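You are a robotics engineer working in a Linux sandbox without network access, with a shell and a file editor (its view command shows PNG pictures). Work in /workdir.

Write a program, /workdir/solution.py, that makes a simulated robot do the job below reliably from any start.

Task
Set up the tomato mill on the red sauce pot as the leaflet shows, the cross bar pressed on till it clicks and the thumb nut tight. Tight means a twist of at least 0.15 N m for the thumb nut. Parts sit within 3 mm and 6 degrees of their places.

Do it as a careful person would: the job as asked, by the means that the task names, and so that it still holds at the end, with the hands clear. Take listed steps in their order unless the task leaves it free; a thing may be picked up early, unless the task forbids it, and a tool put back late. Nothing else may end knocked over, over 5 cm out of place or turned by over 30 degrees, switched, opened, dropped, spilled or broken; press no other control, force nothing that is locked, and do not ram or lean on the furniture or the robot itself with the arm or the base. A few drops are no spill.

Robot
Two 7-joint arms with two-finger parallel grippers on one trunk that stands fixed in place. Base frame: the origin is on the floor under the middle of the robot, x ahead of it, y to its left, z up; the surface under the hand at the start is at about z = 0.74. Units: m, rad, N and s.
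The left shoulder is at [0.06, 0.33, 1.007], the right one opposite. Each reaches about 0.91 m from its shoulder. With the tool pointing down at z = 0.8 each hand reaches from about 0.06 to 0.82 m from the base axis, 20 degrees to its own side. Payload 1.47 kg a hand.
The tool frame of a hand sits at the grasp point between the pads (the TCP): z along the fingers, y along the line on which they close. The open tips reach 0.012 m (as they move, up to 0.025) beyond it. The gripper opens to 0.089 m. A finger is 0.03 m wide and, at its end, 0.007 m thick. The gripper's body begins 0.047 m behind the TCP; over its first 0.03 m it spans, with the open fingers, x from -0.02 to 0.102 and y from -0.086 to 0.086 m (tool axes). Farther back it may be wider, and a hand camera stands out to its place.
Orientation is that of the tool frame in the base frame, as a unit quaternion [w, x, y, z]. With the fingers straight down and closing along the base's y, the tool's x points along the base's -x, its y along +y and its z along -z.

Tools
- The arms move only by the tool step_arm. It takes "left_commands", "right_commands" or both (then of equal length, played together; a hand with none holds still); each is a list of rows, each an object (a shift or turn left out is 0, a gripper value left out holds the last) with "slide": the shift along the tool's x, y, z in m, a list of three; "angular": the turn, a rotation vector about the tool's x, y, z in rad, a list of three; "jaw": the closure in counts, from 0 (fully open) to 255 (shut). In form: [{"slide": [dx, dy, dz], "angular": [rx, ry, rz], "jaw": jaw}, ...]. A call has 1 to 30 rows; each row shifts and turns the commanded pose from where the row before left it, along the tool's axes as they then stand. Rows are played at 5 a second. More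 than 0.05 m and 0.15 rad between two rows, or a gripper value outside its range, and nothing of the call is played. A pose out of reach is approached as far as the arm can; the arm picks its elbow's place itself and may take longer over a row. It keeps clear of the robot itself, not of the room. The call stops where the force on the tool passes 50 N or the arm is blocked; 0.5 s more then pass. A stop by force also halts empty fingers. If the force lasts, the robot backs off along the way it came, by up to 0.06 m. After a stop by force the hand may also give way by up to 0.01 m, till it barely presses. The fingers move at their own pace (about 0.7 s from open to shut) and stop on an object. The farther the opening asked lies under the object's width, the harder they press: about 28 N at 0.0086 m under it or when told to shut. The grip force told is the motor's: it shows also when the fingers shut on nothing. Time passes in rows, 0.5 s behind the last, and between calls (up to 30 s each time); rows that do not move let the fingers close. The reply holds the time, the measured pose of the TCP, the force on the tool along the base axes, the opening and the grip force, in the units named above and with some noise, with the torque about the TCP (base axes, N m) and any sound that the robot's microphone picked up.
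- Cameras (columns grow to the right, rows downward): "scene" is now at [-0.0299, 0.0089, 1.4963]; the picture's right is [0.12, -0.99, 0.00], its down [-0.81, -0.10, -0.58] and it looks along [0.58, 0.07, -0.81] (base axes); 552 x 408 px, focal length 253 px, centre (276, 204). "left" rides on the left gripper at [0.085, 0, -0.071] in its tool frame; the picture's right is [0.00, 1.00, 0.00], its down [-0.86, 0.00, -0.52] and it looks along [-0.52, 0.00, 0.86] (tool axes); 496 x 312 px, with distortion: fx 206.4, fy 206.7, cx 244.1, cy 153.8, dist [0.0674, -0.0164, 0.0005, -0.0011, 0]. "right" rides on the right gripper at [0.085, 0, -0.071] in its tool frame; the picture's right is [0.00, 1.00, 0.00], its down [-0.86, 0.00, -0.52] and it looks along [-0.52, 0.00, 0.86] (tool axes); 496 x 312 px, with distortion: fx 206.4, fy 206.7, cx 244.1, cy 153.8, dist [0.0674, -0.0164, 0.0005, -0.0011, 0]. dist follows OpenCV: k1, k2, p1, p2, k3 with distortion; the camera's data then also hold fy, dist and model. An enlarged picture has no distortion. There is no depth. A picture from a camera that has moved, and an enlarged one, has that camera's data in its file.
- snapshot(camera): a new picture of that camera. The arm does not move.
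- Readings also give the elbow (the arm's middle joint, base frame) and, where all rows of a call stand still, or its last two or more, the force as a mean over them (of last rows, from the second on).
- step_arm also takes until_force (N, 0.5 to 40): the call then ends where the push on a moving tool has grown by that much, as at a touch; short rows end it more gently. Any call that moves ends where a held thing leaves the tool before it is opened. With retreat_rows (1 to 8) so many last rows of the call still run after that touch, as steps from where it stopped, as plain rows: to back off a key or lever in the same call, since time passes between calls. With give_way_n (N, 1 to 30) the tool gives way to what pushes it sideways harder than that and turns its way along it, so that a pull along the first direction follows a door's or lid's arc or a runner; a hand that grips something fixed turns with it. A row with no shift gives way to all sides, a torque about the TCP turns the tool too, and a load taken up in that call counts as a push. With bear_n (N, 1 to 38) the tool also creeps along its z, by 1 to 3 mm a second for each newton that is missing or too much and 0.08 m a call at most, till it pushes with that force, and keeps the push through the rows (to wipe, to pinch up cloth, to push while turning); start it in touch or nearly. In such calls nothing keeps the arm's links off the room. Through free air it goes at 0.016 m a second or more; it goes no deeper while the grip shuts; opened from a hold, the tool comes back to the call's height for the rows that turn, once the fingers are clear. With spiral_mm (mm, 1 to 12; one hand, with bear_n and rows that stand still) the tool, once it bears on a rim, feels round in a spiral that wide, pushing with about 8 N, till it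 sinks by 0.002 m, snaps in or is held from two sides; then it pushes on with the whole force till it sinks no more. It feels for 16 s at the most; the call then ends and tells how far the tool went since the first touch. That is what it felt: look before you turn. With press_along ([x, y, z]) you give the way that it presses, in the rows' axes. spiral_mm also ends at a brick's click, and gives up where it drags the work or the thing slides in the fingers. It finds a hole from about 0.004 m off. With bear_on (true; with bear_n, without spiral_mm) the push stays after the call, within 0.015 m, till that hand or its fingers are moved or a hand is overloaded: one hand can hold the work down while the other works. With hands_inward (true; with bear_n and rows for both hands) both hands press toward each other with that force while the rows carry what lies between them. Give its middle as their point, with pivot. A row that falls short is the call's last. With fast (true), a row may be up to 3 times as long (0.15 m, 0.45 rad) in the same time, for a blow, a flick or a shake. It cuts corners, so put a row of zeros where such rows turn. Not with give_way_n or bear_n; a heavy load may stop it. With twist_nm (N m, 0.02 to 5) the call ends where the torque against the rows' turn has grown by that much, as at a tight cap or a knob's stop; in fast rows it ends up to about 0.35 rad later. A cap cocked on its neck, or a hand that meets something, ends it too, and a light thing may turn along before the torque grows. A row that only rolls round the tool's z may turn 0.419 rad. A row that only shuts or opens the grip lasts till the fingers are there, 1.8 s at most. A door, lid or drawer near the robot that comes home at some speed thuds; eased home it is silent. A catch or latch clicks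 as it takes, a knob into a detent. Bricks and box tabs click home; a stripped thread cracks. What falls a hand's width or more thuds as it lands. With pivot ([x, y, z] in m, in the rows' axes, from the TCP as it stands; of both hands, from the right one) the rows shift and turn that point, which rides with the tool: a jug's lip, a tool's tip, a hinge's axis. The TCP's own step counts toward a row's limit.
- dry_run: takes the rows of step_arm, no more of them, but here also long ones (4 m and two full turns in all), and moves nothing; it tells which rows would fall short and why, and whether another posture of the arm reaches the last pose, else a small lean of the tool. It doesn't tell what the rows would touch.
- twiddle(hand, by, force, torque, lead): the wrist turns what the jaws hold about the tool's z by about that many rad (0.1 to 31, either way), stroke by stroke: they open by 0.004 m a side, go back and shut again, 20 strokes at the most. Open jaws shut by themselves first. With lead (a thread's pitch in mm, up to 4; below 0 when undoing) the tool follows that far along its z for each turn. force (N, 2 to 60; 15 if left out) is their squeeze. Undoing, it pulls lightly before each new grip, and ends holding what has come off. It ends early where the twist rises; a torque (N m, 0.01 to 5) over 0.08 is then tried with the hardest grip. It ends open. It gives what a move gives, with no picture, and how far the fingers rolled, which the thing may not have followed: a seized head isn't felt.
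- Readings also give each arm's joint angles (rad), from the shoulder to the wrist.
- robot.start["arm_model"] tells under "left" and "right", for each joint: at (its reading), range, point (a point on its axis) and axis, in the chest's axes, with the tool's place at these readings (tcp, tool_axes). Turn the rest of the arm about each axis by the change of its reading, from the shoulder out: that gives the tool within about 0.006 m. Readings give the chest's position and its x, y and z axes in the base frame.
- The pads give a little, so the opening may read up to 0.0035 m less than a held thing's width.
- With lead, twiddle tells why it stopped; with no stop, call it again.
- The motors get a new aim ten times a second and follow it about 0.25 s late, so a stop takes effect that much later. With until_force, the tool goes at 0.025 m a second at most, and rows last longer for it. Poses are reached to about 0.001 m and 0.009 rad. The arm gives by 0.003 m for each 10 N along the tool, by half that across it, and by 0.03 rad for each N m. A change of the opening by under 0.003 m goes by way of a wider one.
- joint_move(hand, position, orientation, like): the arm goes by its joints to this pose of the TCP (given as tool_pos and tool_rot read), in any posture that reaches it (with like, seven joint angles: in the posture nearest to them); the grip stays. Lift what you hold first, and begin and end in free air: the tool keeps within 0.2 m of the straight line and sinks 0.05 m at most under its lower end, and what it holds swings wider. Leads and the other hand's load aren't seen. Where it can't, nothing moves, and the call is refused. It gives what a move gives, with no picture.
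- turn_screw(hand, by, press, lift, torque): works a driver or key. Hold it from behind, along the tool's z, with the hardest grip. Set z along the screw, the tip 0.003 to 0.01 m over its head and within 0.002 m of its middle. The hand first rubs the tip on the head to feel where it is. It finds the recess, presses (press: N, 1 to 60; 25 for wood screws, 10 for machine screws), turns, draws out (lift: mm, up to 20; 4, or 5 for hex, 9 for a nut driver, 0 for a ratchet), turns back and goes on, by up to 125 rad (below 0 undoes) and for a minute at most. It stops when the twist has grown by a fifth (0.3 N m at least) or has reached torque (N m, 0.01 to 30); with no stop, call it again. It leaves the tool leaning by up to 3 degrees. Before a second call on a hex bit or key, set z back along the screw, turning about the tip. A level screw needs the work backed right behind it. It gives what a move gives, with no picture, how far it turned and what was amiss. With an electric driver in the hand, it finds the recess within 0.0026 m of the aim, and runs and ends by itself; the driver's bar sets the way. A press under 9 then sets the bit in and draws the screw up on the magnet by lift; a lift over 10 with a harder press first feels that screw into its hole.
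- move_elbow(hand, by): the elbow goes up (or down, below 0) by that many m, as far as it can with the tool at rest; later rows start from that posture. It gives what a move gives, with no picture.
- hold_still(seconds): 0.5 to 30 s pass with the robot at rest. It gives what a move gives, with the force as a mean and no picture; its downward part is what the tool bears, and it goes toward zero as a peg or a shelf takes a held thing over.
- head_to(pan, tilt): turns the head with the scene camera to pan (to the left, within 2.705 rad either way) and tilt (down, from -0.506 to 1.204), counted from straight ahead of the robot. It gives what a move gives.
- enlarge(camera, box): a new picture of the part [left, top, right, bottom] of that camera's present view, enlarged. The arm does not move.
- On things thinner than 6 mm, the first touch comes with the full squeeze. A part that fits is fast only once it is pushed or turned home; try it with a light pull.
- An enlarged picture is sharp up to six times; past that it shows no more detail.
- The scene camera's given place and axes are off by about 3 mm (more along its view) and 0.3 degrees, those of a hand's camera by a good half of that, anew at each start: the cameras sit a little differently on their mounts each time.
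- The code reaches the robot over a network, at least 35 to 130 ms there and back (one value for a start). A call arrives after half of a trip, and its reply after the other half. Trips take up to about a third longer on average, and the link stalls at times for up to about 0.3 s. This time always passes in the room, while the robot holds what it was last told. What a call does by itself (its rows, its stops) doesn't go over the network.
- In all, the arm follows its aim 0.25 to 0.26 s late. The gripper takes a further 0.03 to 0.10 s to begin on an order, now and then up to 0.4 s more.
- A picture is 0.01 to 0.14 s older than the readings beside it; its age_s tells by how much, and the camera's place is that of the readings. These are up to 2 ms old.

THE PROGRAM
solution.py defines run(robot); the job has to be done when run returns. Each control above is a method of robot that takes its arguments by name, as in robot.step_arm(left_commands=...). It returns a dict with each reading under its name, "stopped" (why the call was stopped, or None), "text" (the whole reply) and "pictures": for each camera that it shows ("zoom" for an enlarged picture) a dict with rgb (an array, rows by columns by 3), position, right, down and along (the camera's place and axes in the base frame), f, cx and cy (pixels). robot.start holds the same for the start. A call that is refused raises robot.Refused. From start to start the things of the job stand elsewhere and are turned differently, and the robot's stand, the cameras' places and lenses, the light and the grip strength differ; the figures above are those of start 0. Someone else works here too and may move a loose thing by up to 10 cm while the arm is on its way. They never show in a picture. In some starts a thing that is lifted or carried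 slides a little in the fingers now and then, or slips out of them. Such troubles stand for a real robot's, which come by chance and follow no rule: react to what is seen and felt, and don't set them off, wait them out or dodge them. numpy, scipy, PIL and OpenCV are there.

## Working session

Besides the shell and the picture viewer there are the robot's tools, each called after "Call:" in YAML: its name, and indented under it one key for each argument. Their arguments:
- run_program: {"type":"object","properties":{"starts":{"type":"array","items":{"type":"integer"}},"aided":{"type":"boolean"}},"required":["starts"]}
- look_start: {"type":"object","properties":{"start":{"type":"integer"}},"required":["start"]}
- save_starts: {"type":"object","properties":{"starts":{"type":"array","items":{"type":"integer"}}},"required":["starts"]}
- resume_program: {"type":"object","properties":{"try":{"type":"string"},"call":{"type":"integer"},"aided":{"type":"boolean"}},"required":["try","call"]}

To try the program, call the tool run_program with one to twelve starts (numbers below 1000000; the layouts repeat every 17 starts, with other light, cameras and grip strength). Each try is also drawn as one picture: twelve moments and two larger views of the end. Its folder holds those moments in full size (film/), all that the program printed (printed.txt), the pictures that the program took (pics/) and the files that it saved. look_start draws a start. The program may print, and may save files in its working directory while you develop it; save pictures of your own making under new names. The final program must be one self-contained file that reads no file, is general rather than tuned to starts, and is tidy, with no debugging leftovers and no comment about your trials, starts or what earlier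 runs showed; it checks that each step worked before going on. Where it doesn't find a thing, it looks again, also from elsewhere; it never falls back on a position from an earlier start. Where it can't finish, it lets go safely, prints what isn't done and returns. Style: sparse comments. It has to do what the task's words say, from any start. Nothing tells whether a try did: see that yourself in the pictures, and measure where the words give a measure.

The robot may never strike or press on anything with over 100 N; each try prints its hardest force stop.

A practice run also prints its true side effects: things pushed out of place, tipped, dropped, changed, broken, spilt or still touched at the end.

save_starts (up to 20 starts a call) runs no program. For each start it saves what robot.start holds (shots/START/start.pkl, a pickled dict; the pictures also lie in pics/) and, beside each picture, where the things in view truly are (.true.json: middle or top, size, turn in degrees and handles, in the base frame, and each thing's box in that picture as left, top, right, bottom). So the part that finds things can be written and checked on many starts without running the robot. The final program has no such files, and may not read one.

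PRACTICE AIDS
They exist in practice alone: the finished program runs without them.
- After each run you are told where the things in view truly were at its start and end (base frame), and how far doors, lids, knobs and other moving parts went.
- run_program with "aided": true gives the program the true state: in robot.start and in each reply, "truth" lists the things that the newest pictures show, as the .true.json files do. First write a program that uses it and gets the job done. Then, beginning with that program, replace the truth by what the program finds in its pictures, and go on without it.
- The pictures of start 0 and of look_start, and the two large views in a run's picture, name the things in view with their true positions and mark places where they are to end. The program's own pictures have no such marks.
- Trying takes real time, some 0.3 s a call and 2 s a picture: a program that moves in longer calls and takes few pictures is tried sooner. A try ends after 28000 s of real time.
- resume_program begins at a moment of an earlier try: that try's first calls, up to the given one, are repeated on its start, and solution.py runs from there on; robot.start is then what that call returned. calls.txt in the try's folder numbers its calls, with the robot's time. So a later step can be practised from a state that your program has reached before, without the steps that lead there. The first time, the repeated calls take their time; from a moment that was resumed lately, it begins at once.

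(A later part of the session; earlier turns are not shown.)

```bash
cd /workdir; cat src/40_survey.py src/50_room.py
```

```text
# ---------------------------------------------------------------- finding the things on the table

def stitch(whole, tiles):
    """Joins enlarged tiles into one picture, all at the exposure of the whole view."""
    f = tiles[0]["f"]
    sizes = np.array([tile["rgb"].shape[1::-1] for tile in tiles])
    middles = np.array([[tile["cx"], tile["cy"]] for tile in tiles])
    middle = middles.max(0)
    size = tuple(int(n) for n in (sizes + middle - middles).max(0))

    def warped(image, picture):
        scale = f / picture["f"]
        return cv2.warpAffine(image.astype(np.float32), np.c_[scale * np.eye(2), middle - scale * np.array(
            [picture["cx"], picture["cy"]])], size)

    reference = warped(whole["rgb"], whole)
    total, weights = 0.01 * reference, 0.01
    for tile in tiles:
        inside = np.pad(np.ones(np.subtract(tile["rgb"].shape[:2], 4), np.uint8), 2)
        image, weight = warped(tile["rgb"], tile), warped(cv2.distanceTransform(inside, cv2.DIST_L1, 3), tile)
        gain = np.median(reference[weight > 5] / (image[weight > 5] + 0.5), axis=0)
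        total, weights = total + image * gain * weight[..., None], weights + weight[..., None]
    return dict(whole, rgb=np.clip(total / weights, 0, 255).astype(np.uint8), f=f, cx=middle[0], cy=middle[1])


def resting(name, R, height=TABLE):
    """The pose with these axes in which the part's middle is over the origin and its lowest point at that height."""
    shape = SHAPES[name]
    return frame(-(R @ shape.centre) * [1, 1, 0] + Z * (height - (shape.hull @ R[2]).min()), R)


def tipped(tilt, directions=1):
    return [rot(tilt * DEG * heading(a)) for a in around(directions)]


def postures(name, unusual):
    """The turns in which a part may lie on the table: the usual ones, or those after a fall."""
    if unusual:
        rests, step = {"paddle": (tipped(116, 8), 10), "disc": (tipped(160), 20), "bar": (tipped(90), 3),
                       "crank": (tipped(90, 2) + [rot(155 * DEG * Y)], 8), "nut": (tipped(180), 360)}.get(name, ([], 360))
    elif name in ("spring", "nut"):
        return [np.eye(3)] + [rot(a * Z) @ rot(X * TURN / 4) for a in around(20)]
    else:
        rests = [np.eye(3)] + (tipped(13, 6) if name == "paddle" else [])
        step = dict(pot=6, bowl=3, board=4, disc=360, paddle=24, bar=3, crank=6)[name]
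    span = 180 if name == "bar" else 360
    return [rot(a * DEG * Z) @ R for R in rests for a in np.arange(0, span, step)]


def aloft(name, T):
    """Whether a part at T is up on the pot or the mill, not down on the table."""
    return place(T, SHAPES[name].hull)[:, 2].min() > TABLE + 0.04


def settled(name, T):
    """For a part seen at T: the pose to expect, and how freely a fit may shift and turn it from there."""
    hull = SHAPES[name].hull
    heights = place(T, hull)[:, 2]
    if aloft(name, T):
        return T, [0.01, 0.01, 0.004, 0.05, 0.05, 0.3]
    if name not in ("pot", "bowl", "board") and heights.min() > TABLE + 0.005:
        return T, [0.01, 0.01, 0.003, 0.1, 0.1, 0.5]
    if name == "paddle" or name not in ("pot", "bowl") and np.ptp(heights - hull[:, 2]) > 0.006:
        return shifted(T, (TABLE - heights.min()) * Z), [0.01, 0.01, 0.001, 0.1, 0.1, 0.5]
    return frame([*T[:2, 3], TABLE], rot(bearing(T[:, 0]) * Z)), [0.01, 0.01, 0.0002, 0.003, 0.003, 0.3]


def ramp(values, zero, one):
    return np.clip((values - zero) / (one - zero), 0, 1)


class Overview:
    """A wide view of the table, in which the things are looked for by colour and outline."""

    # A spot on each thing that shows its colour from every side (mm).
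    SPOTS = dict(pot=((115, 0, 72), RED), bowl=((165, 0, 70), BLACK), board=((15, 0, 12), BROWN), disc=((0, 0, 3), METAL),
                 paddle=((0, 0, 20), METAL), bar=((20, 0, 8), METAL), crank=((80, 0, 37), RED), nut=((0, 0, 12), BLACK),
                 spring=((0, 0, 16), COILS))

    def __init__(self, view):
        self.view = view
        log = np.log(cv2.GaussianBlur(view.rgb.astype(np.float32), (0, 0), 1) + 4)
        wood = grid(np.linspace(0.3, 0.8, 40), np.linspace(-0.45, 0.45, 40), [TABLE])
        u = view.project(wood)
        log -= np.median(self.read(log, wood[(u > 0).all(1) & (u < view.size).all(1)]), axis=0)
        self.light, redness, warmth = log.mean(2), log[..., 0] - log[..., 1], log[..., 0] - log[..., 2]
        grey = np.log(view.rgb.astype(np.float32).mean(2) + 50)
        busy = cv2.blur(np.abs(grey - cv2.GaussianBlur(grey, (0, 0), 1.5)), (5, 5))
        busy = cv2.morphologyEx(busy, cv2.MORPH_OPEN, disk(4))
        self.white = (self.light > 0.05) & (warmth < -0.2)
        self.colours = np.stack([ramp(warmth, -0.07, -0.2) * ramp(self.light, -1.5, -1.1), ramp(redness, 0.35, 0.6),
                                 ramp(self.light, -0.5, -0.95) * ramp(redness, 0.2, 0.1),
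                                 ramp(redness, 0.05, 0.15) * ramp(redness, 0.7, 0.5) * ramp(self.light, -0.3, -0.5),
                                 ramp(busy, 0.015, 0.06) * ramp(redness, 0.2, 0.08)], -1)
        self.free = np.ones(self.light.shape, np.uint8)

    def read(self, image, points):
        u = np.clip(self.view.project(points) + 0.5, 0, self.view.size - 1).astype(int)
        return image[u[..., 1], u[..., 0]]

    def claim(self, polygons):
        """Keeps what is seen there from being taken for something else."""
        mask = np.zeros_like(self.free)
        for corners in np.clip(self.view.project(polygons), -9999, 9999).round().astype(np.int32):
            cv2.fillConvexPoly(mask, cv2.convexHull(corners), 1)
        self.free[cv2.dilate(mask, np.ones((5, 5), np.uint8)) > 0] = 0

    def table(self):
        """The table's front, right and left edge. Beyond each it is darker: there is the floor, or the wall's shadow."""
        def edge(start, way, length, span, least):
            steps = np.arange(0, length, MM)[:, None] * way + start
            profile = np.median(self.read(self.light, steps[:, None] + np.linspace(0, 1, 120)[:, None] * span), axis=1)
            rise = profile[10:] - profile[:-10]
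            return steps[rise.argmax() + 5] if rise.max() > least else steps[0]

        return (edge([0.15, -0.4, TABLE], X, 0.2, 0.8 * Y, 0.5)[0], edge([0.32, -0.85, TABLE], Y, 0.45, 0.58 * X, 0.15)[1],
                edge([0.32, 0.85, TABLE], -Y, 0.55, 0.4 * X, 0.3)[1])

    def leaflet(self):
        """The corners of the leaflet, which leans back from its lower edge."""
        mask = cv2.morphologyEx(self.white.astype(np.uint8), cv2.MORPH_OPEN, np.ones((7, 7), np.uint8))
        mask = cv2.morphologyEx(mask, cv2.MORPH_CLOSE, np.ones((9, 9), np.uint8))
        count, labels, stats, middles = cv2.connectedComponentsWithStats(mask)
        area = stats[:, cv2.CC_STAT_AREA] * (self.view.on_level(middles, TABLE)[:, 0] > 0.75) * (np.arange(count) > 0)
        if area.max() < 3000:
            return None
        points = self.view.on_level(np.argwhere(labels == area.argmax())[:, ::-1], TABLE)
        left, right = (points[(points @ [-1, side, 0]).argmax()] for side in (0.7, -0.7))
        along = unit(left - right)
        left, right, up = left + 0.008 * along, right - 0.008 * along, 0.193 * np.cross(along, Z) + 0.265 * Z
        return np.array([left, right, right + up, left + up]) - 0.006 * X

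    def cans(self, table):
        """Columns of points that fill the room of the red-labelled cans at the back."""
        red = cv2.erode((self.colours[..., RED] * self.free > 0.9).astype(np.uint8), np.ones((3, 3), np.uint8))
        points = self.view.on_level(np.argwhere(red)[:, ::-1], TABLE)
        points = np.unique(points[(points[:, 0] > 0.7) & (points[:, 1] > 0.1) & (points[:, 1] < table[2])].round(2), axis=0)
        return points[:, None] + np.arange(0, 0.14, 0.02)[:, None] * Z

    def tint(self, name, T, shifts):
        """How well the colours under the part, shifted from T, are its own."""
        shape = SHAPES[name]
        groups = [shape.cloud[shape.paints == paint][:24] for paint in range(MIXED)]
        shares = []
        for paint, points in enumerate(groups):
            if len(points):
                spots = place(T, points) + shifts[:, None]
                shares.append(np.where(self.read(self.free, spots), self.read(self.colours[..., paint], spots), 0.35).mean(1))
        return np.mean(shares, axis=0)

    def search(self, name, table, others=(), unusual=False, height=TABLE):
        """The likeliest poses of a part, best first, each with its score."""
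        shape, view = SHAPES[name], self.view
        spot, paint = np.array(self.SPOTS[name][0]) * MM, self.SPOTS[name][1]
        likely = cv2.dilate((self.colours[..., paint] * self.free > 0.5).astype(np.uint8), np.ones((3, 3), np.uint8))
        stride = 4 if shape.radius > 0.1 else 3
        pixels = np.argwhere(likely[::stride, ::stride])[:, ::-1] * stride
        trials = []
        for R in postures(name, unusual):
            T = resting(name, R, height)
            shifts = view.on_level(pixels, place(T, spot)[2]) - place(T, spot)
            foot = T[:2, 3] + shifts[:, :2]
            shifts = shifts[(foot > [table[0] + 0.025, table[1]]).all(1) & (foot < [0.98, table[2] - 0.025]).all(1)]
            tints = self.tint(name, T, shifts)
            shifts, tints = shifts[tints > 0.45], tints[tints > 0.45]
            cells = (shifts // 0.12) @ [1, 100, 0]
            for cell in np.unique(cells):
                group, tint = shifts[cells == cell], tints[cells == cell]
                trials.append((tint.max(), shifted(T, group.mean(0)), group - group.mean(0), tint))
        scored = []
        for _, T, shifts, tint in sorted(trials, key=lambda trial: -trial[0])[:150 if shape.radius > 0.12 else 400]:
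            scores = view.sweep(shape, T, shifts, stride - 1) * tint
            scored.append((scores.max(), shifted(T, shifts[scores.argmax()])))
        found, tried = [], []
        for _, T in sorted(scored, key=lambda entry: -entry[0]):
            middle = place(T, shape.centre)
            if len(tried) < 8 and sum(norm(middle - p) < 0.03 for p in tried) < 4:
                tried.append(middle)
                T, doubt = settled(name, T)
                T = fit([view], shape, T, np.minimum(doubt, [1, 1, 0.001, 1, 1, 1]), reaches=(5, 3, 2))
                share = max(agreement([view], shape, T)[0], agreement([view], shape, T, others)[0] - 0.05)
                found.append((share * self.tint(name, T, np.zeros((1, 3)))[0], T))
        return sorted(found, key=lambda entry: -entry[0])


# ---------------------------------------------------------------- reach and clearance

OPEN = 0.0889
TIP = 0.0245
PAD = 0.0155
LINK = 0.05
SWIVELS = (0, 0.35, 0.7, 1.0)
CORNERS = grid((0, 1), (0, 1), (0, 1))


def hand_boxes(gap):
    """One half of the gripper as boxes in its tool frame, pad first; the other half is its mirror image in y."""
    g, tip = gap / 2 / MM, 25 - 13 * (gap / OPEN) ** 2.6
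    return np.array([[(-15.5, g, tip - 40), (15.5, g + 7.5, tip)], [(-11, g + 5, -25), (11, g + 16, tip - 8)],
                     [(-20, g, -33), (20, g + 32, -20)], [(-20, g, -70), (20, min(g + 51, 87), -33)],
                     [(-37, 0, -150), (37, 53, -45)], [(70, 0, -100), (115, 20, -55)],
                     [(30, 0, -130), (90, 20, -80)], [(-60, 0, -125), (0, 25, -78)]]) * MM


def hand_corners(gap):
    boxes = hand_boxes(gap)
    half = boxes[:, :1] + CORNERS * (boxes[:, 1:] - boxes[:, :1])
    return np.hstack([half, half * [1, -1, 1]])


def hand_gaps(tool, gap, cloud):
    """How near each of the gripper's boxes comes to the points."""
    x, y, z = place(inv(tool), cloud[norm(cloud - place(tool, -0.06 * Z)) < 0.18]).T
    low, high = hand_boxes(gap).swapaxes(0, 1)[..., None]
    squares = sum((v - v.clip(low[:, i], high[:, i])) ** 2 for i, v in enumerate((x, abs(y), z)))
    return np.sqrt(squares.min(1, initial=1))


def finger_faces(gap):
    sides = np.array([(0, 1, 3, 2), (4, 5, 7, 6), (0, 1, 5, 4), (2, 3, 7, 6), (0, 2, 6, 4), (1, 3, 7, 5)])
    return hand_corners(gap)[:3].reshape(-1, 8, 3)[:, np.vstack([sides[:, :3], sides[:, [0, 2, 3]]])].reshape(-1, 3, 3)


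class Chain:
    """The kinematics of one arm, for many postures at once."""

    def __init__(self, start, side):
        model, chest = start["arm_model"][side], np.array(start["chest position"])
        self.zero, self.limits = np.array(model["at"]), np.array(model["range"])
        self.points, self.axes = model["point"] + chest, unit(np.array(model["axis"]))
        self.tool = frame(model["tcp"] + chest, Rotation.from_matrix(np.transpose(model["tool_axes"])).as_matrix())
        self.shoulder = self.points[0]

    def forward(self, q):
        """The tool's poses, and the joints' places and axes."""
        T, points, axes = np.tile(np.eye(4), (len(q), 1, 1)), [], []
        for point, axis, angle in zip(self.points, self.axes, (q - self.zero).T):
            points.append(T[:, :3, :3] @ point + T[:, :3, 3])
            axes.append(T[:, :3, :3] @ axis)
            R = Rotation.from_rotvec(np.outer(angle, axis)).as_matrix()
            T[:, :3, :3] = T[:, :3, :3] @ R
            T[:, :3, 3] = points[-1] - T[:, :3, :3] @ point
        return T @ self.tool, np.stack(points, 1), np.stack(axes, 1)

    def solve(self, poses, swivel):
        """Joint angles for the poses, with the third joint at swivel, and which of them are good."""
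        sense, free = np.sign(self.axes[0, 2]), [0, 1, 3, 4, 5, 6]
        azimuth = bearing((poses[:, :3, 3] - 0.25 * poses[:, :3, 2] - self.shoulder).T)
        roll = np.arctan2(poses[:, 1, 0] + poses[:, 0, 1], poses[:, 0, 0] - poses[:, 1, 1]) - azimuth
        q = np.tile([0, 0.2, swivel, 1.6, 0, 1.2, 0], (len(poses), 1))
        q[:, 0], q[:, 6] = sense * azimuth, -sense * roll
        busy = np.arange(len(poses))
        for _ in range(25):
            T, points, axes = self.forward(q[busy])
            turn = Rotation.from_matrix(poses[busy, :3, :3] @ T[:, :3, :3].swapaxes(1, 2)).as_rotvec()
            miss = np.c_[poses[busy, :3, 3] - T[:, :3, 3], 0.3 * turn]
            J = np.concatenate([np.cross(axes, T[:, None, :3, 3] - points), 0.3 * axes], 2)[:, free]
            step = np.linalg.solve(J @ J.swapaxes(1, 2) + 1e-4 * np.eye(6), J @ miss[..., None])[..., 0]
            q[busy[:, None], free] += step * 0.5 / np.maximum(abs(step).max(1, keepdims=True), 0.5)
            busy = busy[norm(miss) > 0.3 * MM]
            if not len(busy):
                break
        q[:, 6] = wrap(q[:, 6])
        good = (q > self.limits[:, 0] + 0.08).all(1) & (q < self.limits[:, 1] - 0.08).all(1) & (q[:, 3] > 0.45)
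        good[busy] = False
        return q, good

    def links(self, q):
        """The middles of balls of radius LINK that cover the arm, with the housings that stand out from its joints."""
        T, P, A = self.forward(q)
        return np.stack([P[:, 2], *(P[:, 3] - d * A[:, 3] for d in (0, 0.04, 0.08)),
                         *(P[:, 5] - d * A[:, 4] for d in (0, 0.1, 0.15, 0.2)), P[:, 5] - 0.068 * A[:, 5],
                         P[:, 5] - 0.045 * A[:, 5] - 0.06 * A[:, 4],
                         *(P[:, 6] - d * T[:, :3, 2] for d in (0, 0.06, 0.12))], 1)


def strain(gaps, least, ample):
    """A cost that is nothing where the gaps are ample, and prohibitive where one is under the least."""
    return (ramp(gaps, ample, least) ** 2 + (gaps < least) * (100 + (least - gaps) / MM)).sum(-1)


class Obstacles:
    """The table, the wall on the right and a cloud of points, with the cost of coming near them."""

    LEAST = np.array([1, 1, 3, 4, 4, 4, 4, 4]) * MM
    AMPLE = np.array([5, 6, 15, 20, 20, 20, 20, 20]) * MM

    def __init__(self, wall, cloud):
        self.wall, self.cloud, self.tree = wall, cloud, cKDTree(cloud, 40, balanced_tree=False)

    def gaps(self, points, within=0.1):
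        nearest = self.tree.query(points, eps=0.1, distance_upper_bound=within)[0]
        return np.minimum(nearest, np.minimum(points[..., 1] - self.wall, points[..., 2] - TABLE))

    def of_links(self, links):
        gaps = np.minimum(self.gaps(links), links[..., 1] - self.wall - 0.012)
        return strain(gaps.min(-1, keepdims=True) - LINK, 0.005, 0.04)

    def to_hand(self, tool, gap):
        corners = place(tool, hand_corners(gap)).min(1)
        return np.minimum(hand_gaps(tool, gap, self.cloud), np.minimum(corners[:, 1] - self.wall, corners[:, 2] - TABLE))

    def of_hand(self, tool, gap, care=0.0):
        return strain(self.to_hand(tool, gap), self.LEAST + care / 3, self.AMPLE + care)

    def room(self, points, above=TABLE):
        """How far the points are, seen from above, from all that stands higher than that."""
        return cKDTree(self.cloud[self.cloud[:, 2] > above, :2]).query(points[..., :2])[0]


# ---------------------------------------------------------------- ways to hold the parts

# Where the pads pinch a part, how thick it is there and how far beyond that the tips reach (mm),
# and how much the hand may pitch about the closing line when the part is to be fitted (degrees).
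PINCHES = dict(disc=((0, 0, 13), 14, 8, 30), paddle=((0, 0, 82), 9.8, 12, 45), spring=((0, 0, 22), 17, 6.5, 60),
               bar=((0, 0, 4), 24, 3, 0), crank=((8, 0, 6), 22, 4.5, 15), nut=((0, 0, 12), 25.8, 7.5, 30),
               bowl=((87.5, 0, 63), 4.3, 14, 30), pot=((88, 0, 95), 5.3, 14, 30))


def aliases(name, T):
    """The poses that cannot be told from T and matter for the grip."""
    if name in ("spring", "bar"):
        return [T, T @ frame(2 * SHAPES[name].centre[2] * Z, rot(np.pi * Y))]
    return [T]


def pinches(name, T, makeshift):
    """Frames on the part with z along the fingers and y across the pads, each with a cost and the thickness there."""
    spot, width = np.array(PINCHES[name][0]) * MM, PINCHES[name][1] * MM
    level = bearing(T[2]) + around(24)
    straight = frame(spot, pointing(0))
    if name == "bowl":
        wall = frame(spot, rot(25 * DEG * Y) @ pointing(TURN / 4))
        angles = (28, -28, 180, 45, -45, 150, -150)
        return [(0.5 * (abs(a) > 30), spin(a * DEG) @ wall @ spin(flip), width) for a in angles for flip in around(2)]
    if name == "pot":
        wall = frame(spot, pointing(TURN / 4))
        return [(0, spin(a) @ wall @ spin(flip), width) for a in around(24) if abs(np.sin(a)) > 0.6 for flip in around(2)]
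    if name in ("bar", "crank"):
        sites = [(0, straight, width)]
        if makeshift:
            offsets = (0.03, -0.03, 0.06, -0.06, 0.085, -0.085) if name == "bar" else (0.025, 0.042)
            sites += [(20 * abs(x), shifted(straight, x * X), width) for x in offsets]
            sites += [(cost + 2, site @ spin(a, X), 2 * spot[2]) for cost, site, _ in sites for a in (TURN / 4, -TURN / 4)]
        knob = [(0.5, frame([0.08, 0, 0.036], pointing(a)), 0.026) for a in level] if makeshift and name == "crank" else []
        return [(cost + 0.1 * flip * (name == "crank"), site @ spin(flip), thickness)
                for cost, site, thickness in sites for flip in around(2)] + knob
    drops = (0, 0.003, 0.006) if name == "spring" and lean(T) > 1 else (0,)
    sites = [(50 * drop, spin(a) @ frame(-drop * Z) @ straight, width) for a in level for drop in drops]
    if makeshift and name in ("nut", "spring"):
        middle = SHAPES[name].centre
        sites += [(4, frame(middle) @ spin(level[0]) @ spin(a, X), 2 * middle[2]) for a in (TURN / 4, -TURN / 4)]
    return sites


def grips(name, T, makeshift=False):
    """Tool poses for picking up the part at T, each with its cost and the thickness gripped.

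    A makeshift grip only has to do for setting the part down elsewhere. In the mill, where room is short, more are tried.
    """
    _, _, reach, most = PINCHES[name]
    floor = place(T, SHAPES[name].hull)[:, 2].min() + 1.8 * MM
    askew, step, sides = (0.75, 7.5, (0, -0.006, 0.006, -0.011, 0.011)) if makeshift and aloft(name, T) else (0.45, 15, (0,))
    found = []
    for (cost, site, width), pitch in product(pinches(name, T, makeshift), spread(150, step)):
        P = T @ site @ spin(pitch * DEG, Y)
        down = unit(-P[2, :3] * [1, 0, 1])
        bite = min(reach * MM, P[2, 3] - floor - abs(P[2, 1]) * (width / 2 + 0.012))
        if (makeshift or abs(pitch) <= most) and -P[2, 2] > 0.3 and abs(P[2, 1]) < askew and bite > 1.2 * MM:
            # The pads' lowest corner goes that far under the pinch.
            for side in sides:
                across = PAD * np.clip(1.2 * down[0], -0.85, 0.85) + side
                corner = np.array([across, 0, TIP]) + (PAD - abs(across)) * abs(down[0]) * down
                if abs(across) < 0.86 * PAD:
                    awkward = (pitch / 30) ** 2 + 3 * P[2, 1] ** 2 + 100 * abs(side)
                    found.append((cost + min(awkward, 4 + 0.2 * awkward), P @ frame(bite * down - corner), width))
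    return found
```

```bash
cd /workdir; cat src/60_arm.py src/70_scene.py
```

```text
# ---------------------------------------------------------------- moving an arm

class Arm:
    """One arm with its gripper and camera. aim is the pose last commanded; held is the name of the part it holds."""

    def __init__(self, robot, readings, side):
        self.robot, self.readings, self.side = robot, readings, side
        self.chain, self.mount = Chain(robot.start, side), np.zeros(6)
        self.camera = robot.start["pictures"][side]
        self.aim = self.pose
        self.eye = inv(self.aim) @ View(self.camera).pose
        self.held, self.grasp, self.taken, self.width, self.snapped = None, None, None, 0, False

    def read(self, key):
        return np.array(self.readings[self.side + "_" + key])

    @property
    def pose(self):
        return frame(self.read("tool_pos"), Rotation.from_quat(np.roll(self.read("tool_rot"), -1)).as_matrix())

    @property
    def gap(self):
        return max(float(self.read("finger_gap")), 0.0)

    def call(self, control, **arguments):
        reply = getattr(self.robot, control)(**arguments)
        self.readings.update(reply)
        self.snapped |= "snap" in reply["text"] or "click" in reply["text"]
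        if reply["stopped"]:
            self.aim = self.pose
        if self.held and (self.gap < 0.4 * self.width or "left the tool" in str(reply["stopped"])):
            name, self.held = self.held, None
            raise Setback(f"the {name} slipped out of the hand")
        return reply

    def play(self, rows, **guards):
        """Plays rows; tells whether the last of them was reached."""
        for first in range(0, len(rows), 30):
            if self.call("step_arm", **{self.side + "_commands": rows[first:first + 30]}, **guards)["stopped"]:
                return False
        return True

    def slide(self, goal, step=0.02, still=1, **guards):
        """Moves the tool straight to goal; tells whether it got there."""
        way, turn = goal[:3, 3] - self.aim[:3, 3], rotvec(inv(self.aim) @ goal)
        count = int(max(norm(way) / step, norm(turn) / 0.12)) + 1
        rows = [dict(slide=(way @ self.aim[:3, :3] @ rot(turn * i / count) / count).tolist(), angular=(turn / count).tolist())
                for i in range(count)]
        self.aim = goal
        return self.play(rows + [{}] * still, **guards)

    def shift(self, way, **options):
        return self.slide(shifted(self.aim, way), **options)

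    def steer(self, spot):
        """Brings the tool over spot, by its readings."""
        for _ in range(3):
            self.shift(0.8 * (spot - self.pose[:3, 3]) * [1, 1, 0], still=2)
            if norm((spot - self.pose[:3, 3])[:2]) < 0.35 * MM:
                break

    def swing(self, goal, q, splits=3):
        """Moves to goal by the joints, into the posture q. A wide or refused move is made in two halves."""
        now = self.read("joint angles")
        if not splits or abs(q - now).max() < (1.6 if self.held else 3):
            try:
                quaternion = np.roll(Rotation.from_matrix(goal[:3, :3]).as_quat(), 1)
                self.aim, before = goal, self.aim
                self.call("joint_move", hand=self.side, position=goal[:3, 3].tolist(), orientation=quaternion.tolist(),
                          like=q.tolist())
                if norm((self.pose - goal)[:3, 3]) < 0.008 and norm(rotvec(inv(self.pose) @ goal)) < 0.06:
                    return
                self.aim, splits = self.pose, 0
            except self.robot.Refused:
                self.aim = before
        if not splits:
            raise Setback(f"the {self.side} arm did not get where it was sent")
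        middle = (now + q) / 2
        self.swing(self.chain.forward(middle[None])[0][0], middle, splits - 1)
        self.swing(goal, q, splits - 1)

    def open(self, gap):
        self.held = None
        if abs(gap - self.gap) > 1.5 * MM or self.read("grasp_force") > 5:
            self.play([dict(jaw=int(np.clip(255 * (1 - gap / OPEN), 0, 255))), {}])

    def shut(self):
        self.play([dict(jaw=255), {}])

    def photo(self, points, margin):
        """An enlarged view of the points and that much round them."""
        camera, local = self.camera, place(inv(self.pose @ self.eye), points)
        size = np.array(camera["rgb"].shape[1::-1])
        u = (local[:, :2] / np.maximum(local[:, 2:], 0.02)).clip(-1.3, 1.3)
        u = u * (1 + 0.05 * (u * u).sum(1, keepdims=True)) * camera["f"] + [camera["cx"], camera["cy"]]
        border = margin * camera["f"] / max(np.median(local[:, 2]), 0.05)
        low, high = (u.min(0) - border).clip(0, size), (u.max(0) + border).clip(0, size)
        box = size * np.clip(((high - low) / size).max(), 0.17, 1)
        low = ((low + high - box) / 2).clip(0, size - box)
        picture = self.robot.enlarge(camera=self.side, box=[int(n) for n in (*low, *(low + box))])["pictures"]["zoom"]
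        return View(picture, self.mount, place(self.pose, finger_faces(self.gap)))

    def load(self):
        """Points of the held part in the tool frame."""
        hull = SHAPES[self.held].hull
        return place(self.grasp, hull[::len(hull) // 400 + 1])

    def outline(self):
        """Points on the arm and its hand, for the other arm to keep off."""
        balls = self.chain.links(self.read("joint angles")[None])[0]
        directions = unit(grid((-1, 0, 1), (-1, 0, 1), (-1, 0, 1)))
        corners = place(self.pose, hand_corners(self.gap)).reshape(-1, 3)
        return np.vstack([(balls[:, None] + LINK * directions).reshape(-1, 3), corners])

    def choose(self, options, obstacles, count=1, care=0.0):
        """Ranks options of (cost, tool poses, finger gap) by reach and clearance.

        Gives the best of them as (cost, index, joint angles at the first pose).
        """
        if not options:
            return []
        poses = np.array([option[1] for option in options])
        costs, postures = np.full(len(poses), np.inf), np.zeros((len(poses), 7))
        for swivel in SWIVELS if self.side == "right" else SWIVELS[:1]:
            q, good = self.chain.solve(poses.reshape(-1, 4, 4), swivel)
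            cost = np.full(len(q), np.inf)
            cost[good] = obstacles.of_links(self.chain.links(q[good])) + 0.5 * ramp(q[good, 3], 0.7, 0.45)
            q = q.reshape(len(poses), -1, 7)
            cost = cost.reshape(len(poses), -1).max(1) + 0.2 * swivel + 100 * (np.ptp(q[..., 6], axis=1) > 2)
            cost += 0.05 * norm(q[:, 0] - self.read("joint angles"))
            postures[cost < costs], costs = q[cost < costs, 0], np.minimum(cost, costs)
        costs += [option[0] for option in options]
        ranked = []
        for i in np.argsort(costs):
            if costs[i] > (ranked[count - 1][0] if len(ranked) >= count else 50):
                break
            cost = costs[i] + max(obstacles.of_hand(pose, options[i][2], care) for pose in poses[i])
            if cost < 50:
                ranked = sorted(ranked + [(cost, i, postures[i])], key=lambda entry: entry[0])
        return ranked[:count]

    def hazard(self, postures, ends, obstacles):
        """The cost of passing through each posture; the farther it is from both ends of the way, the more room it needs."""
        tools = self.chain.forward(postures)[0]
        gaps = np.array([obstacles.to_hand(T, self.gap).min() for T in tools])
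        if self.held:
            gaps = np.minimum(gaps, obstacles.gaps(np.array([place(T, self.load()) for T in tools]), 0.055).min(1) - 2 * MM)
        room = np.minimum(0.12 * norm(postures[:, None] - ends).min(1), 0.032)
        return 3 * (room / np.maximum(gaps, MM) - 0.6).clip(0) ** 2 + obstacles.of_links(self.chain.links(postures))

    def detours(self, T, swivel, wall):
        """Poses beside and over T by which to leave or approach it, each with its posture."""
        beside = T[:3, 3] + np.vstack([0 * Z, -0.06 * T[:3, 2], 0.06 * heading(around(6)) + 0.01 * Z])
        spots = [beside[1:]]
        for height in (0.95, 1.01, 1.08):
            raised = np.maximum(beside, [0, wall + 0.08 + 1.5 * (height - 0.95), height])
            out = (raised - 0.25 * T[:3, 2] - self.chain.shoulder) * [1, 1, 0]
            spots.append(raised - unit(out) * (norm(out) - 0.67 + 0.6 * (height - 0.95)).clip(0)[:, None])
        poses = np.array([frame(p, T[:3, :3]) for p in np.unique(np.vstack(spots).round(2), axis=0)])
        q, good = self.chain.solve(poses, swivel)
        return list(zip(poses[good], q[good]))

    def route(self, goal, q, obstacles):
        """The cost and the stops of the best way to goal. A leg is checked only once it is part of the most promising way."""
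        now = self.read("joint angles")
        stops = [(self.aim, now), (goal, q)]
        stops += self.detours(self.aim, now[2], obstacles.wall) + self.detours(goal, q[2], obstacles.wall)
        postures = np.array([stop[1] for stop in stops])
        hazards = np.r_[0, 0, self.hazard(postures[2:], postures[:2], obstacles)]
        lengths = norm(postures[:, None] - postures)
        costs, checked = 0.4 + 0.1 * lengths + np.maximum(hazards[:, None], hazards), np.eye(len(stops), dtype=bool)
        while True:
            hopes = np.where(checked, costs, (1.2 * costs + 0.2) * (checked.sum() < 400))
            totals, onward = dijkstra(hopes, indices=1, return_predecessors=True)
            path = [0]
            while path[-1] != 1:
                path.append(onward[path[-1]])
            legs = [leg for leg in zip(path, path[1:]) if not checked[leg]]
            if not legs:
                return totals[0], [stops[i] for i in path[1:]]
            for i, j in legs:
                way = np.linspace(postures[i], postures[j], int(lengths[i, j] / 0.05) + 3)[1:-1]
                hazard = self.hazard(way, postures[:2], obstacles).max()
                costs[i, j] = costs[j, i] = max(costs[i, j], 0.4 + 0.1 * lengths[i, j] + hazard)
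                checked[i, j] = checked[j, i] = True

    def travel(self, goal, q, obstacles):
        for stop in self.route(goal, q, obstacles)[1]:
            self.swing(*stop)


# ---------------------------------------------------------------- knowing where things are

SEEN = 0.25
HOOKED = 0.064
PARKED = dict(left=frame([0.30, 0.42, 1.28], pointing(0.2)), right=frame([0.30, -0.31, 1.30], pointing(0.1)))


def turned(name, T):
    """The pose T, and those turned a little from it about the upright."""
    step = min(0.004 / SHAPES[name].radius, 0.1)
    angles = [0] if name in ("disc", "nut", "spring") else spread(max(4 * step, 0.22), step)
    return [frame(T[:3, 3], rot(a * Z) @ T[:3, :3]) for a in angles]


def likely_poses(name, T):
    """The poses to try for a part that was seen only roughly at T."""
    if aloft(name, T):
        return turned(name, T)
    unsure = name in ("pot", "paddle", "spring", "nut") or lean(T) > 0.3
    turns = [P[:3, :3] for P in turned(name, T)] + (postures(name, False) if unsure else [])
    return [shifted(resting(name, R), place(T, SHAPES[name].centre) * [1, 1, 0]) for R in turns]


class Scene:
    """The poses of the things, and the ways to look at them."""

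    def __init__(self, robot):
        self.robot, self.readings = robot, dict(robot.start)
        self.left, self.right = Arm(robot, self.readings, "left"), Arm(robot, self.readings, "right")
        self.things, self.fitted = {}, []
        self.table, self.wall, self.fixtures, self.backdrop = None, None, np.array([[1.1, 0, 1.0]]), []

    def obstacles(self, without=None, beside=None):
        clouds = [place(T, SHAPES[name].hull) for name, T in self.things.items() if name != without]
        return Obstacles(self.wall, np.vstack([self.fixtures] + clouds + ([beside.outline()] if beside else [])))

    def neighbours(self, name, T):
        """The things that may hide some of a part at T."""
        middle = place(T, SHAPES[name].centre)
        shapes = [(SHAPES[other], pose) for other, pose in self.things.items() if other != name]
        return [(shape, pose) for shape, pose in shapes
                if norm(place(pose, shape.centre) - middle) < shape.radius + SHAPES[name].radius + 0.02]

    def park(self, arm):
        goal = PARKED[arm.side]
        if norm((arm.pose - goal)[:3, 3]) < 0.01:
            return
        q = arm.chain.solve(goal[None], 0)[0][0]
        if self.wall is not None:
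            return arm.travel(goal, q, self.obstacles())
        if arm.aim[1, 3] < -0.3:
            arm.shift([0, -0.29 - arm.aim[1, 3], 0.05], step=0.04)
        arm.swing(goal, q)

    def use(self, arm):
        self.park(self.left if arm is self.right else self.right)

    def overview(self, camera, whole, low, high, width):
        """That part of the camera's picture, put together from enlarged tiles."""
        size = np.array(whole["rgb"].shape[1::-1])
        low, high, tile = np.maximum(low, 0), np.minimum(high, size), width * size / size[0]
        corners = grid(*(np.linspace(a, b - t, int(np.ceil((b - a) / t))) for a, b, t in zip(low, high, tile)))
        tiles = [self.robot.enlarge(camera=camera, box=[int(n) for n in (*c, *(c + tile))])["pictures"]["zoom"] for c in corners]
        return stitch(whole, tiles)

    def from_head(self):
        self.park(self.left)
        self.park(self.right)
        self.robot.head_to(pan=0.0, tilt=0.93)
        whole = self.robot.snapshot(camera="scene")["pictures"]["scene"]
        u = View(whole).project(grid((0.15, 0.9), (-0.68, 0.55), (TABLE, TABLE + 0.12)))
        return Overview(View(self.overview("scene", whole, u.min(0), u.max(0), 0.6 * whole["f"])))

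    def from_hand(self, arm, spot):
        self.station(arm, spot, 0.36, [])
        size = np.array(arm.camera["rgb"].shape[1::-1])
        whole = self.robot.enlarge(camera=arm.side, box=[0, 0, *size.tolist()])["pictures"]["zoom"]
        picture = self.overview(arm.side, whole, size * [0.1, 0], size * [0.9, 0.85], 0.45 * size[0])
        return Overview(View(picture, arm.mount, place(arm.pose, finger_faces(arm.gap))))

    def survey(self):
        """Finds the table, the wall, what stands at the back, and roughly all the parts."""
        overview = self.from_head()
        self.table, leaflet = overview.table(), overview.leaflet()
        self.wall = self.table[1] - 0.013
        if leaflet is not None:
            sheet = resample(np.array([leaflet[:2], leaflet[:1:-1]]), 0.01)
            self.fixtures = resample(sheet.swapaxes(0, 1), 0.01).reshape(-1, 3)
            self.backdrop.append(leaflet[None])
            overview.claim(leaflet[None])
        for name in overview.SPOTS:
            found = overview.search(name, self.table, [(SHAPES[other], T) for other, T in self.things.items()])
            if found:
                self.things[name] = found[0][1]
                if name not in ("board", "bar"):
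                    overview.claim(place(found[0][1], SHAPES[name].faces))
            if name == "bowl":
                cans = overview.cans(self.table)
                self.fixtures = np.vstack([self.fixtures, cans.reshape(-1, 3)])
                self.backdrop.append(np.hstack([cans + 0.015 * Y, cans - 0.015 * Y]))
                overview.claim(self.backdrop[-1])

    def sightings(self, overview, name):
        """Up to three different places where the part may be, the likeliest first."""
        others = [(SHAPES[other], T) for other, T in self.things.items() if other != name]
        for polygons in self.backdrop:
            overview.claim(polygons)
        for other, T in self.things.items():
            if other not in (name, "board", "bar"):
                overview.claim(place(T, SHAPES[other].faces))
        height = TABLE + HOOKED * (name in self.fitted)
        found = [entry for unusual in (False, True) for entry in overview.search(name, self.table, others, unusual, height)]
        found, places = sorted(found, key=lambda entry: -entry[0]), []
        for score, T in found:
            middle = place(T, SHAPES[name].centre)
            fresh = all(norm(middle - place(P, SHAPES[name].centre)) > 0.02 or abs(lean(P) - lean(T)) > 1 for P in places)
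            if fresh and score > max(0.15, 0.6 * found[0][0]):
                places.append(T)
        return places[:3]

    def in_mill(self, arm, name):
        """The likeliest pose of a part, supposing that it has fallen into the mill or onto the pot."""
        shape, views, foot = SHAPES[name], [], self.things["pot"][:3, 3]
        step = np.clip(shape.radius / 4, 0.006, 0.009)
        spots = grid(spread(0.1, step), spread(0.1, step), np.arange(0.075, 0.19, step))
        spots = foot + spots[norm(spots[:, :2]) < np.minimum(0.02 + 0.54 * spots[:, 2], 0.1)]
        spots = spots[self.obstacles(name).gaps(spots) < shape.radius]
        for _ in range(3):
            self.station(arm, foot + 0.11 * Z, 0.26, views)
            views.append(arm.photo(foot + ring(0.075, 0.11), 0.6 * shape.radius))
        return rummage(views, shape, [(SHAPES[other], T) for other, T in self.things.items()], spots, step)[0]

    def guesses(self, arm, name):
        """Where to look for a part: where it last was, then wherever wide views from the head or the hand suggest."""
        if name in self.things:
            yield self.things[name]
        self.things.pop(name, None)
        yield from self.sightings(self.from_head(), name)
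        if name not in ("pot", *self.fitted) and arm.mount.any():
            self.things.pop(name, None)
            yield self.in_mill(arm, name)
        sides = (0.35, 0.1) if arm is self.left else (self.wall + 0.2, self.wall + 0.45)
        for y, x in product(sides, (0.7, 0.42)):
            self.things.pop(name, None)
            yield from self.sightings(self.from_hand(arm, np.array([x, y, TABLE])), name)
        self.things.pop(name, None)

    def station(self, arm, spot, distance, earlier, slant=0.0):
        """Brings the hand's camera to look at spot from that far, and from another side than in the earlier views."""
        obstacles, options = self.obstacles(arm.held), []
        outward = bearing(spot - arm.chain.shoulder)
        leans = [np.eye(3)] + [rot(tilt * DEG * np.cross(heading(outward + side), Z))
                               for tilt in (20, 40) for side in (0, -0.7, 0.7, np.pi)] + [rot(np.cross(heading(outward), Z))]
        for R, yaw, farther in product(leans, around(12), (0, 0.05)):
            R = R @ pointing(yaw)
            ray = R @ rot(-26 * DEG * Y) @ Z
            P = frame(spot - (distance + farther) * ray - R @ arm.eye[:3, 3], R)
            alike = sum(ramp(np.arccos(np.clip(ray @ unit(spot - view.pose[:3, 3]), -1, 1)), 0.65, 0.1)
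                        + 0.3 * max(R[:, 1] @ view.pose[:3, 0], 0) for view in earlier)
            blocked = obstacles.tree.query(spot - np.arange(0.04, distance, 0.01)[:, None] * ray)[0].min() < 0.008
            options.append((1.5 * alike + blocked + 6 * farther + (2 + 4 * slant) * abs(np.cos(slant) + ray[2]), [P], arm.gap))
        ranked = arm.choose(options, obstacles, care=0.02)
        if not ranked:
            raise Setback("no place from which to look")
        arm.travel(options[ranked[0][1]][1][0], ranked[0][2], obstacles)

    def photograph(self, arm, names, margin):
        """Views of each of the parts from several sides; more of them while the camera has yet to be calibrated."""
        shape, T, views = SHAPES[names[0]], self.things[names[0]], {name: [] for name in names}
        spot, distance, count = place(T, shape.centre), 0.18 + 0.6 * shape.radius, 2 if arm.mount.any() else 4
        slant = 55 * DEG if names[0] == "pot" and self.fitted else 0
        if aloft(names[0], T):
            if names[0] == "bowl" or lean(T) < 0.2 and norm((T - self.things["bowl"])[:2, 3]) < 0.012:
                spot = T[:3, 3] * [1, 1, 0] + (TABLE + 0.15) * Z
            else:
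                distance, count = distance + max(TABLE + 0.15 - spot[2], 0), 3
        for _ in range(3 if slant else count):
            self.station(arm, spot, distance, views[names[0]], slant)
            for name in names:
                views[name].append(arm.photo(place(self.things[name], SHAPES[name].hull), margin))
        return views

    def match(self, arm, name, views, starts, shifts, step):
        """Takes the best match in the views for the part's pose, if all of them bear it out."""
        shape, others = SHAPES[name], self.neighbours(name, starts[0])
        fits = []
        for T in scan(views, shape, starts, shifts, step):
            T = fit(views, shape, T, [0.01, 0.01, 0.004, 0.05, 0.05, 0.3], others, reaches=(5, 3, 1.5))
            fits.append(fit(views, shape, *settled(name, T), others, reaches=(2, 1.5, 0.8)))
        T = max(fits, key=lambda pose: agreement(views, shape, pose, others).sum())
        calibrating = not arm.mount.any()
        if calibrating:
            level = frame([*T[:2, 3], TABLE + HOOKED * aloft(name, T)], rot(bearing(T[:, 0]) * Z))
            T = fit(views, shape, level, [0.01, 0.01, 0.0002, 0.003, 0.003, 0.2], others, calibrate=True,
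                    reaches=(4, 3, 2, 1.5, 1, 0.8))
        shares = agreement(views, shape, T, others)
        least = SEEN * (1.8 if name == "bar" else 1.3)
        if len(shares) < 2 or shares.mean() < least or np.sort(shares)[-2] < 0.6 * least:
            arm.mount *= not calibrating
            raise Setback(f"the {name} is not where it was expected")
        self.things[name] = T

    def locate(self, arm, name):
        """Finds a part that lies about; gives the close views of it."""
        self.use(arm)
        shape = SHAPES[name]
        span = 0.03 if shape.radius < 0.03 else 0.021
        for guess in self.guesses(arm, name):
            self.things[name] = guess
            starts = likely_poses(name, guess)
            shifts = grid(spread(span, 0.003), spread(span, 0.003), [0] if name == "pot" else [0, 0.004, 0.008, 0.012])
            try:
                views = self.photograph(arm, [name], 0.02 if aloft(name, guess) else span + 0.006)[name]
                if aloft(name, guess) and name not in self.fitted:
                    step = np.clip(shape.radius / 10, 0.003, 0.006)
                    spots = place(guess, shape.centre) + grid(*[spread(4 * step, step)] * 3)
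                    starts, shifts = [guess] + rummage(views, shape, self.neighbours(name, guess), spots, step)[:3], 0 * shifts[:1]
                self.match(arm, name, views, starts, shifts, 0.003)
                return views
            except Setback as setback:
                print(f"{setback}: looking further")
        raise Setback(f"the {name} is nowhere to be seen")

    def inspect(self, arm, *names):
        """Measures parts whose places are nearly known; gives the views of the last."""
        self.use(arm)
        views = self.photograph(arm, names, 0.012)
        shifts = grid(spread(0.008, 0.002), spread(0.008, 0.002), spread(0.006, 0.003))
        for name in names:
            self.match(arm, name, views[name], turned(name, self.things[name]), shifts, 0.002)
        return views[names[-1]]

    def look_in_hand(self, arm):
        """Measures how the held part sits between the fingers, where it can sink and swing but hardly shift sideways."""
        shape, tool = SHAPES[arm.held], arm.pose
        believed, across = tool @ arm.grasp, tool[:3, 1]
        level = unit(np.cross(across, Z))
        pinch = frame(place(tool, (TIP - 0.008) * Z), np.c_[level, across, np.cross(level, across)])
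        views, others = [arm.photo(place(believed, shape.hull), 0.012)], self.neighbours(arm.held, believed)
        about = dict(others=others, axes=pinch[:3, :3], pivot=(inv(believed) @ pinch)[:3, 3])
        side, sway, sag = np.clip(0.01 * shape.radius, 0.15 * MM, MM), min(shape.radius, 0.04), 0.01
        turns, shifts = grid([0], spread(0.25, min(0.002 / shape.radius, 0.08)), [0]), grid([0], [0], spread(0.024, 0.0015))
        if arm.held == "bowl":
            sag, turns, shifts = 0.06, grid(*[spread(0.08, 0.04)] * 3), grid([0], [0], spread(0.009, 0.003))
        best = fit(views, shape, believed, [side, 0.4 * MM, MM, sag, sway, sag], **about)
        share = agreement(views, shape, best, others)[0]
        starts = [pinch @ frame(R=rot(turn)) @ inv(pinch) @ believed for turn in turns]
        for T in scan(views, shape, starts, shifts @ pinch[:3, :3].T, norm(shifts[1] - shifts[0]), 5):
            T = fit(views, shape, T, [side, 0.4 * MM, 3 * MM, sag, 2 * sway, sag], reaches=(4, 3, 1.5, 0.8), **about)
            change = 5 * norm(place(T, about["pivot"]) - pinch[:3, 3]) + 0.01 / shape.radius * norm(rotvec(T @ inv(believed)))
            rival = agreement(views, shape, T, others)[0] - 0.03 - change
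            if rival > share:
                best, share = T, rival
        if arm.held == "bowl":
            slips = spread(0.22, 0.015)
            best = best @ spin(max(slips, key=lambda a: agreement(views, shape, best @ spin(a), others)[0] - 0.1 * abs(a)))
        if share < 0.8 * SEEN:
            raise Setback(f"the {arm.held} does not sit well in the hand")
        arm.grasp = inv(tool) @ best
```

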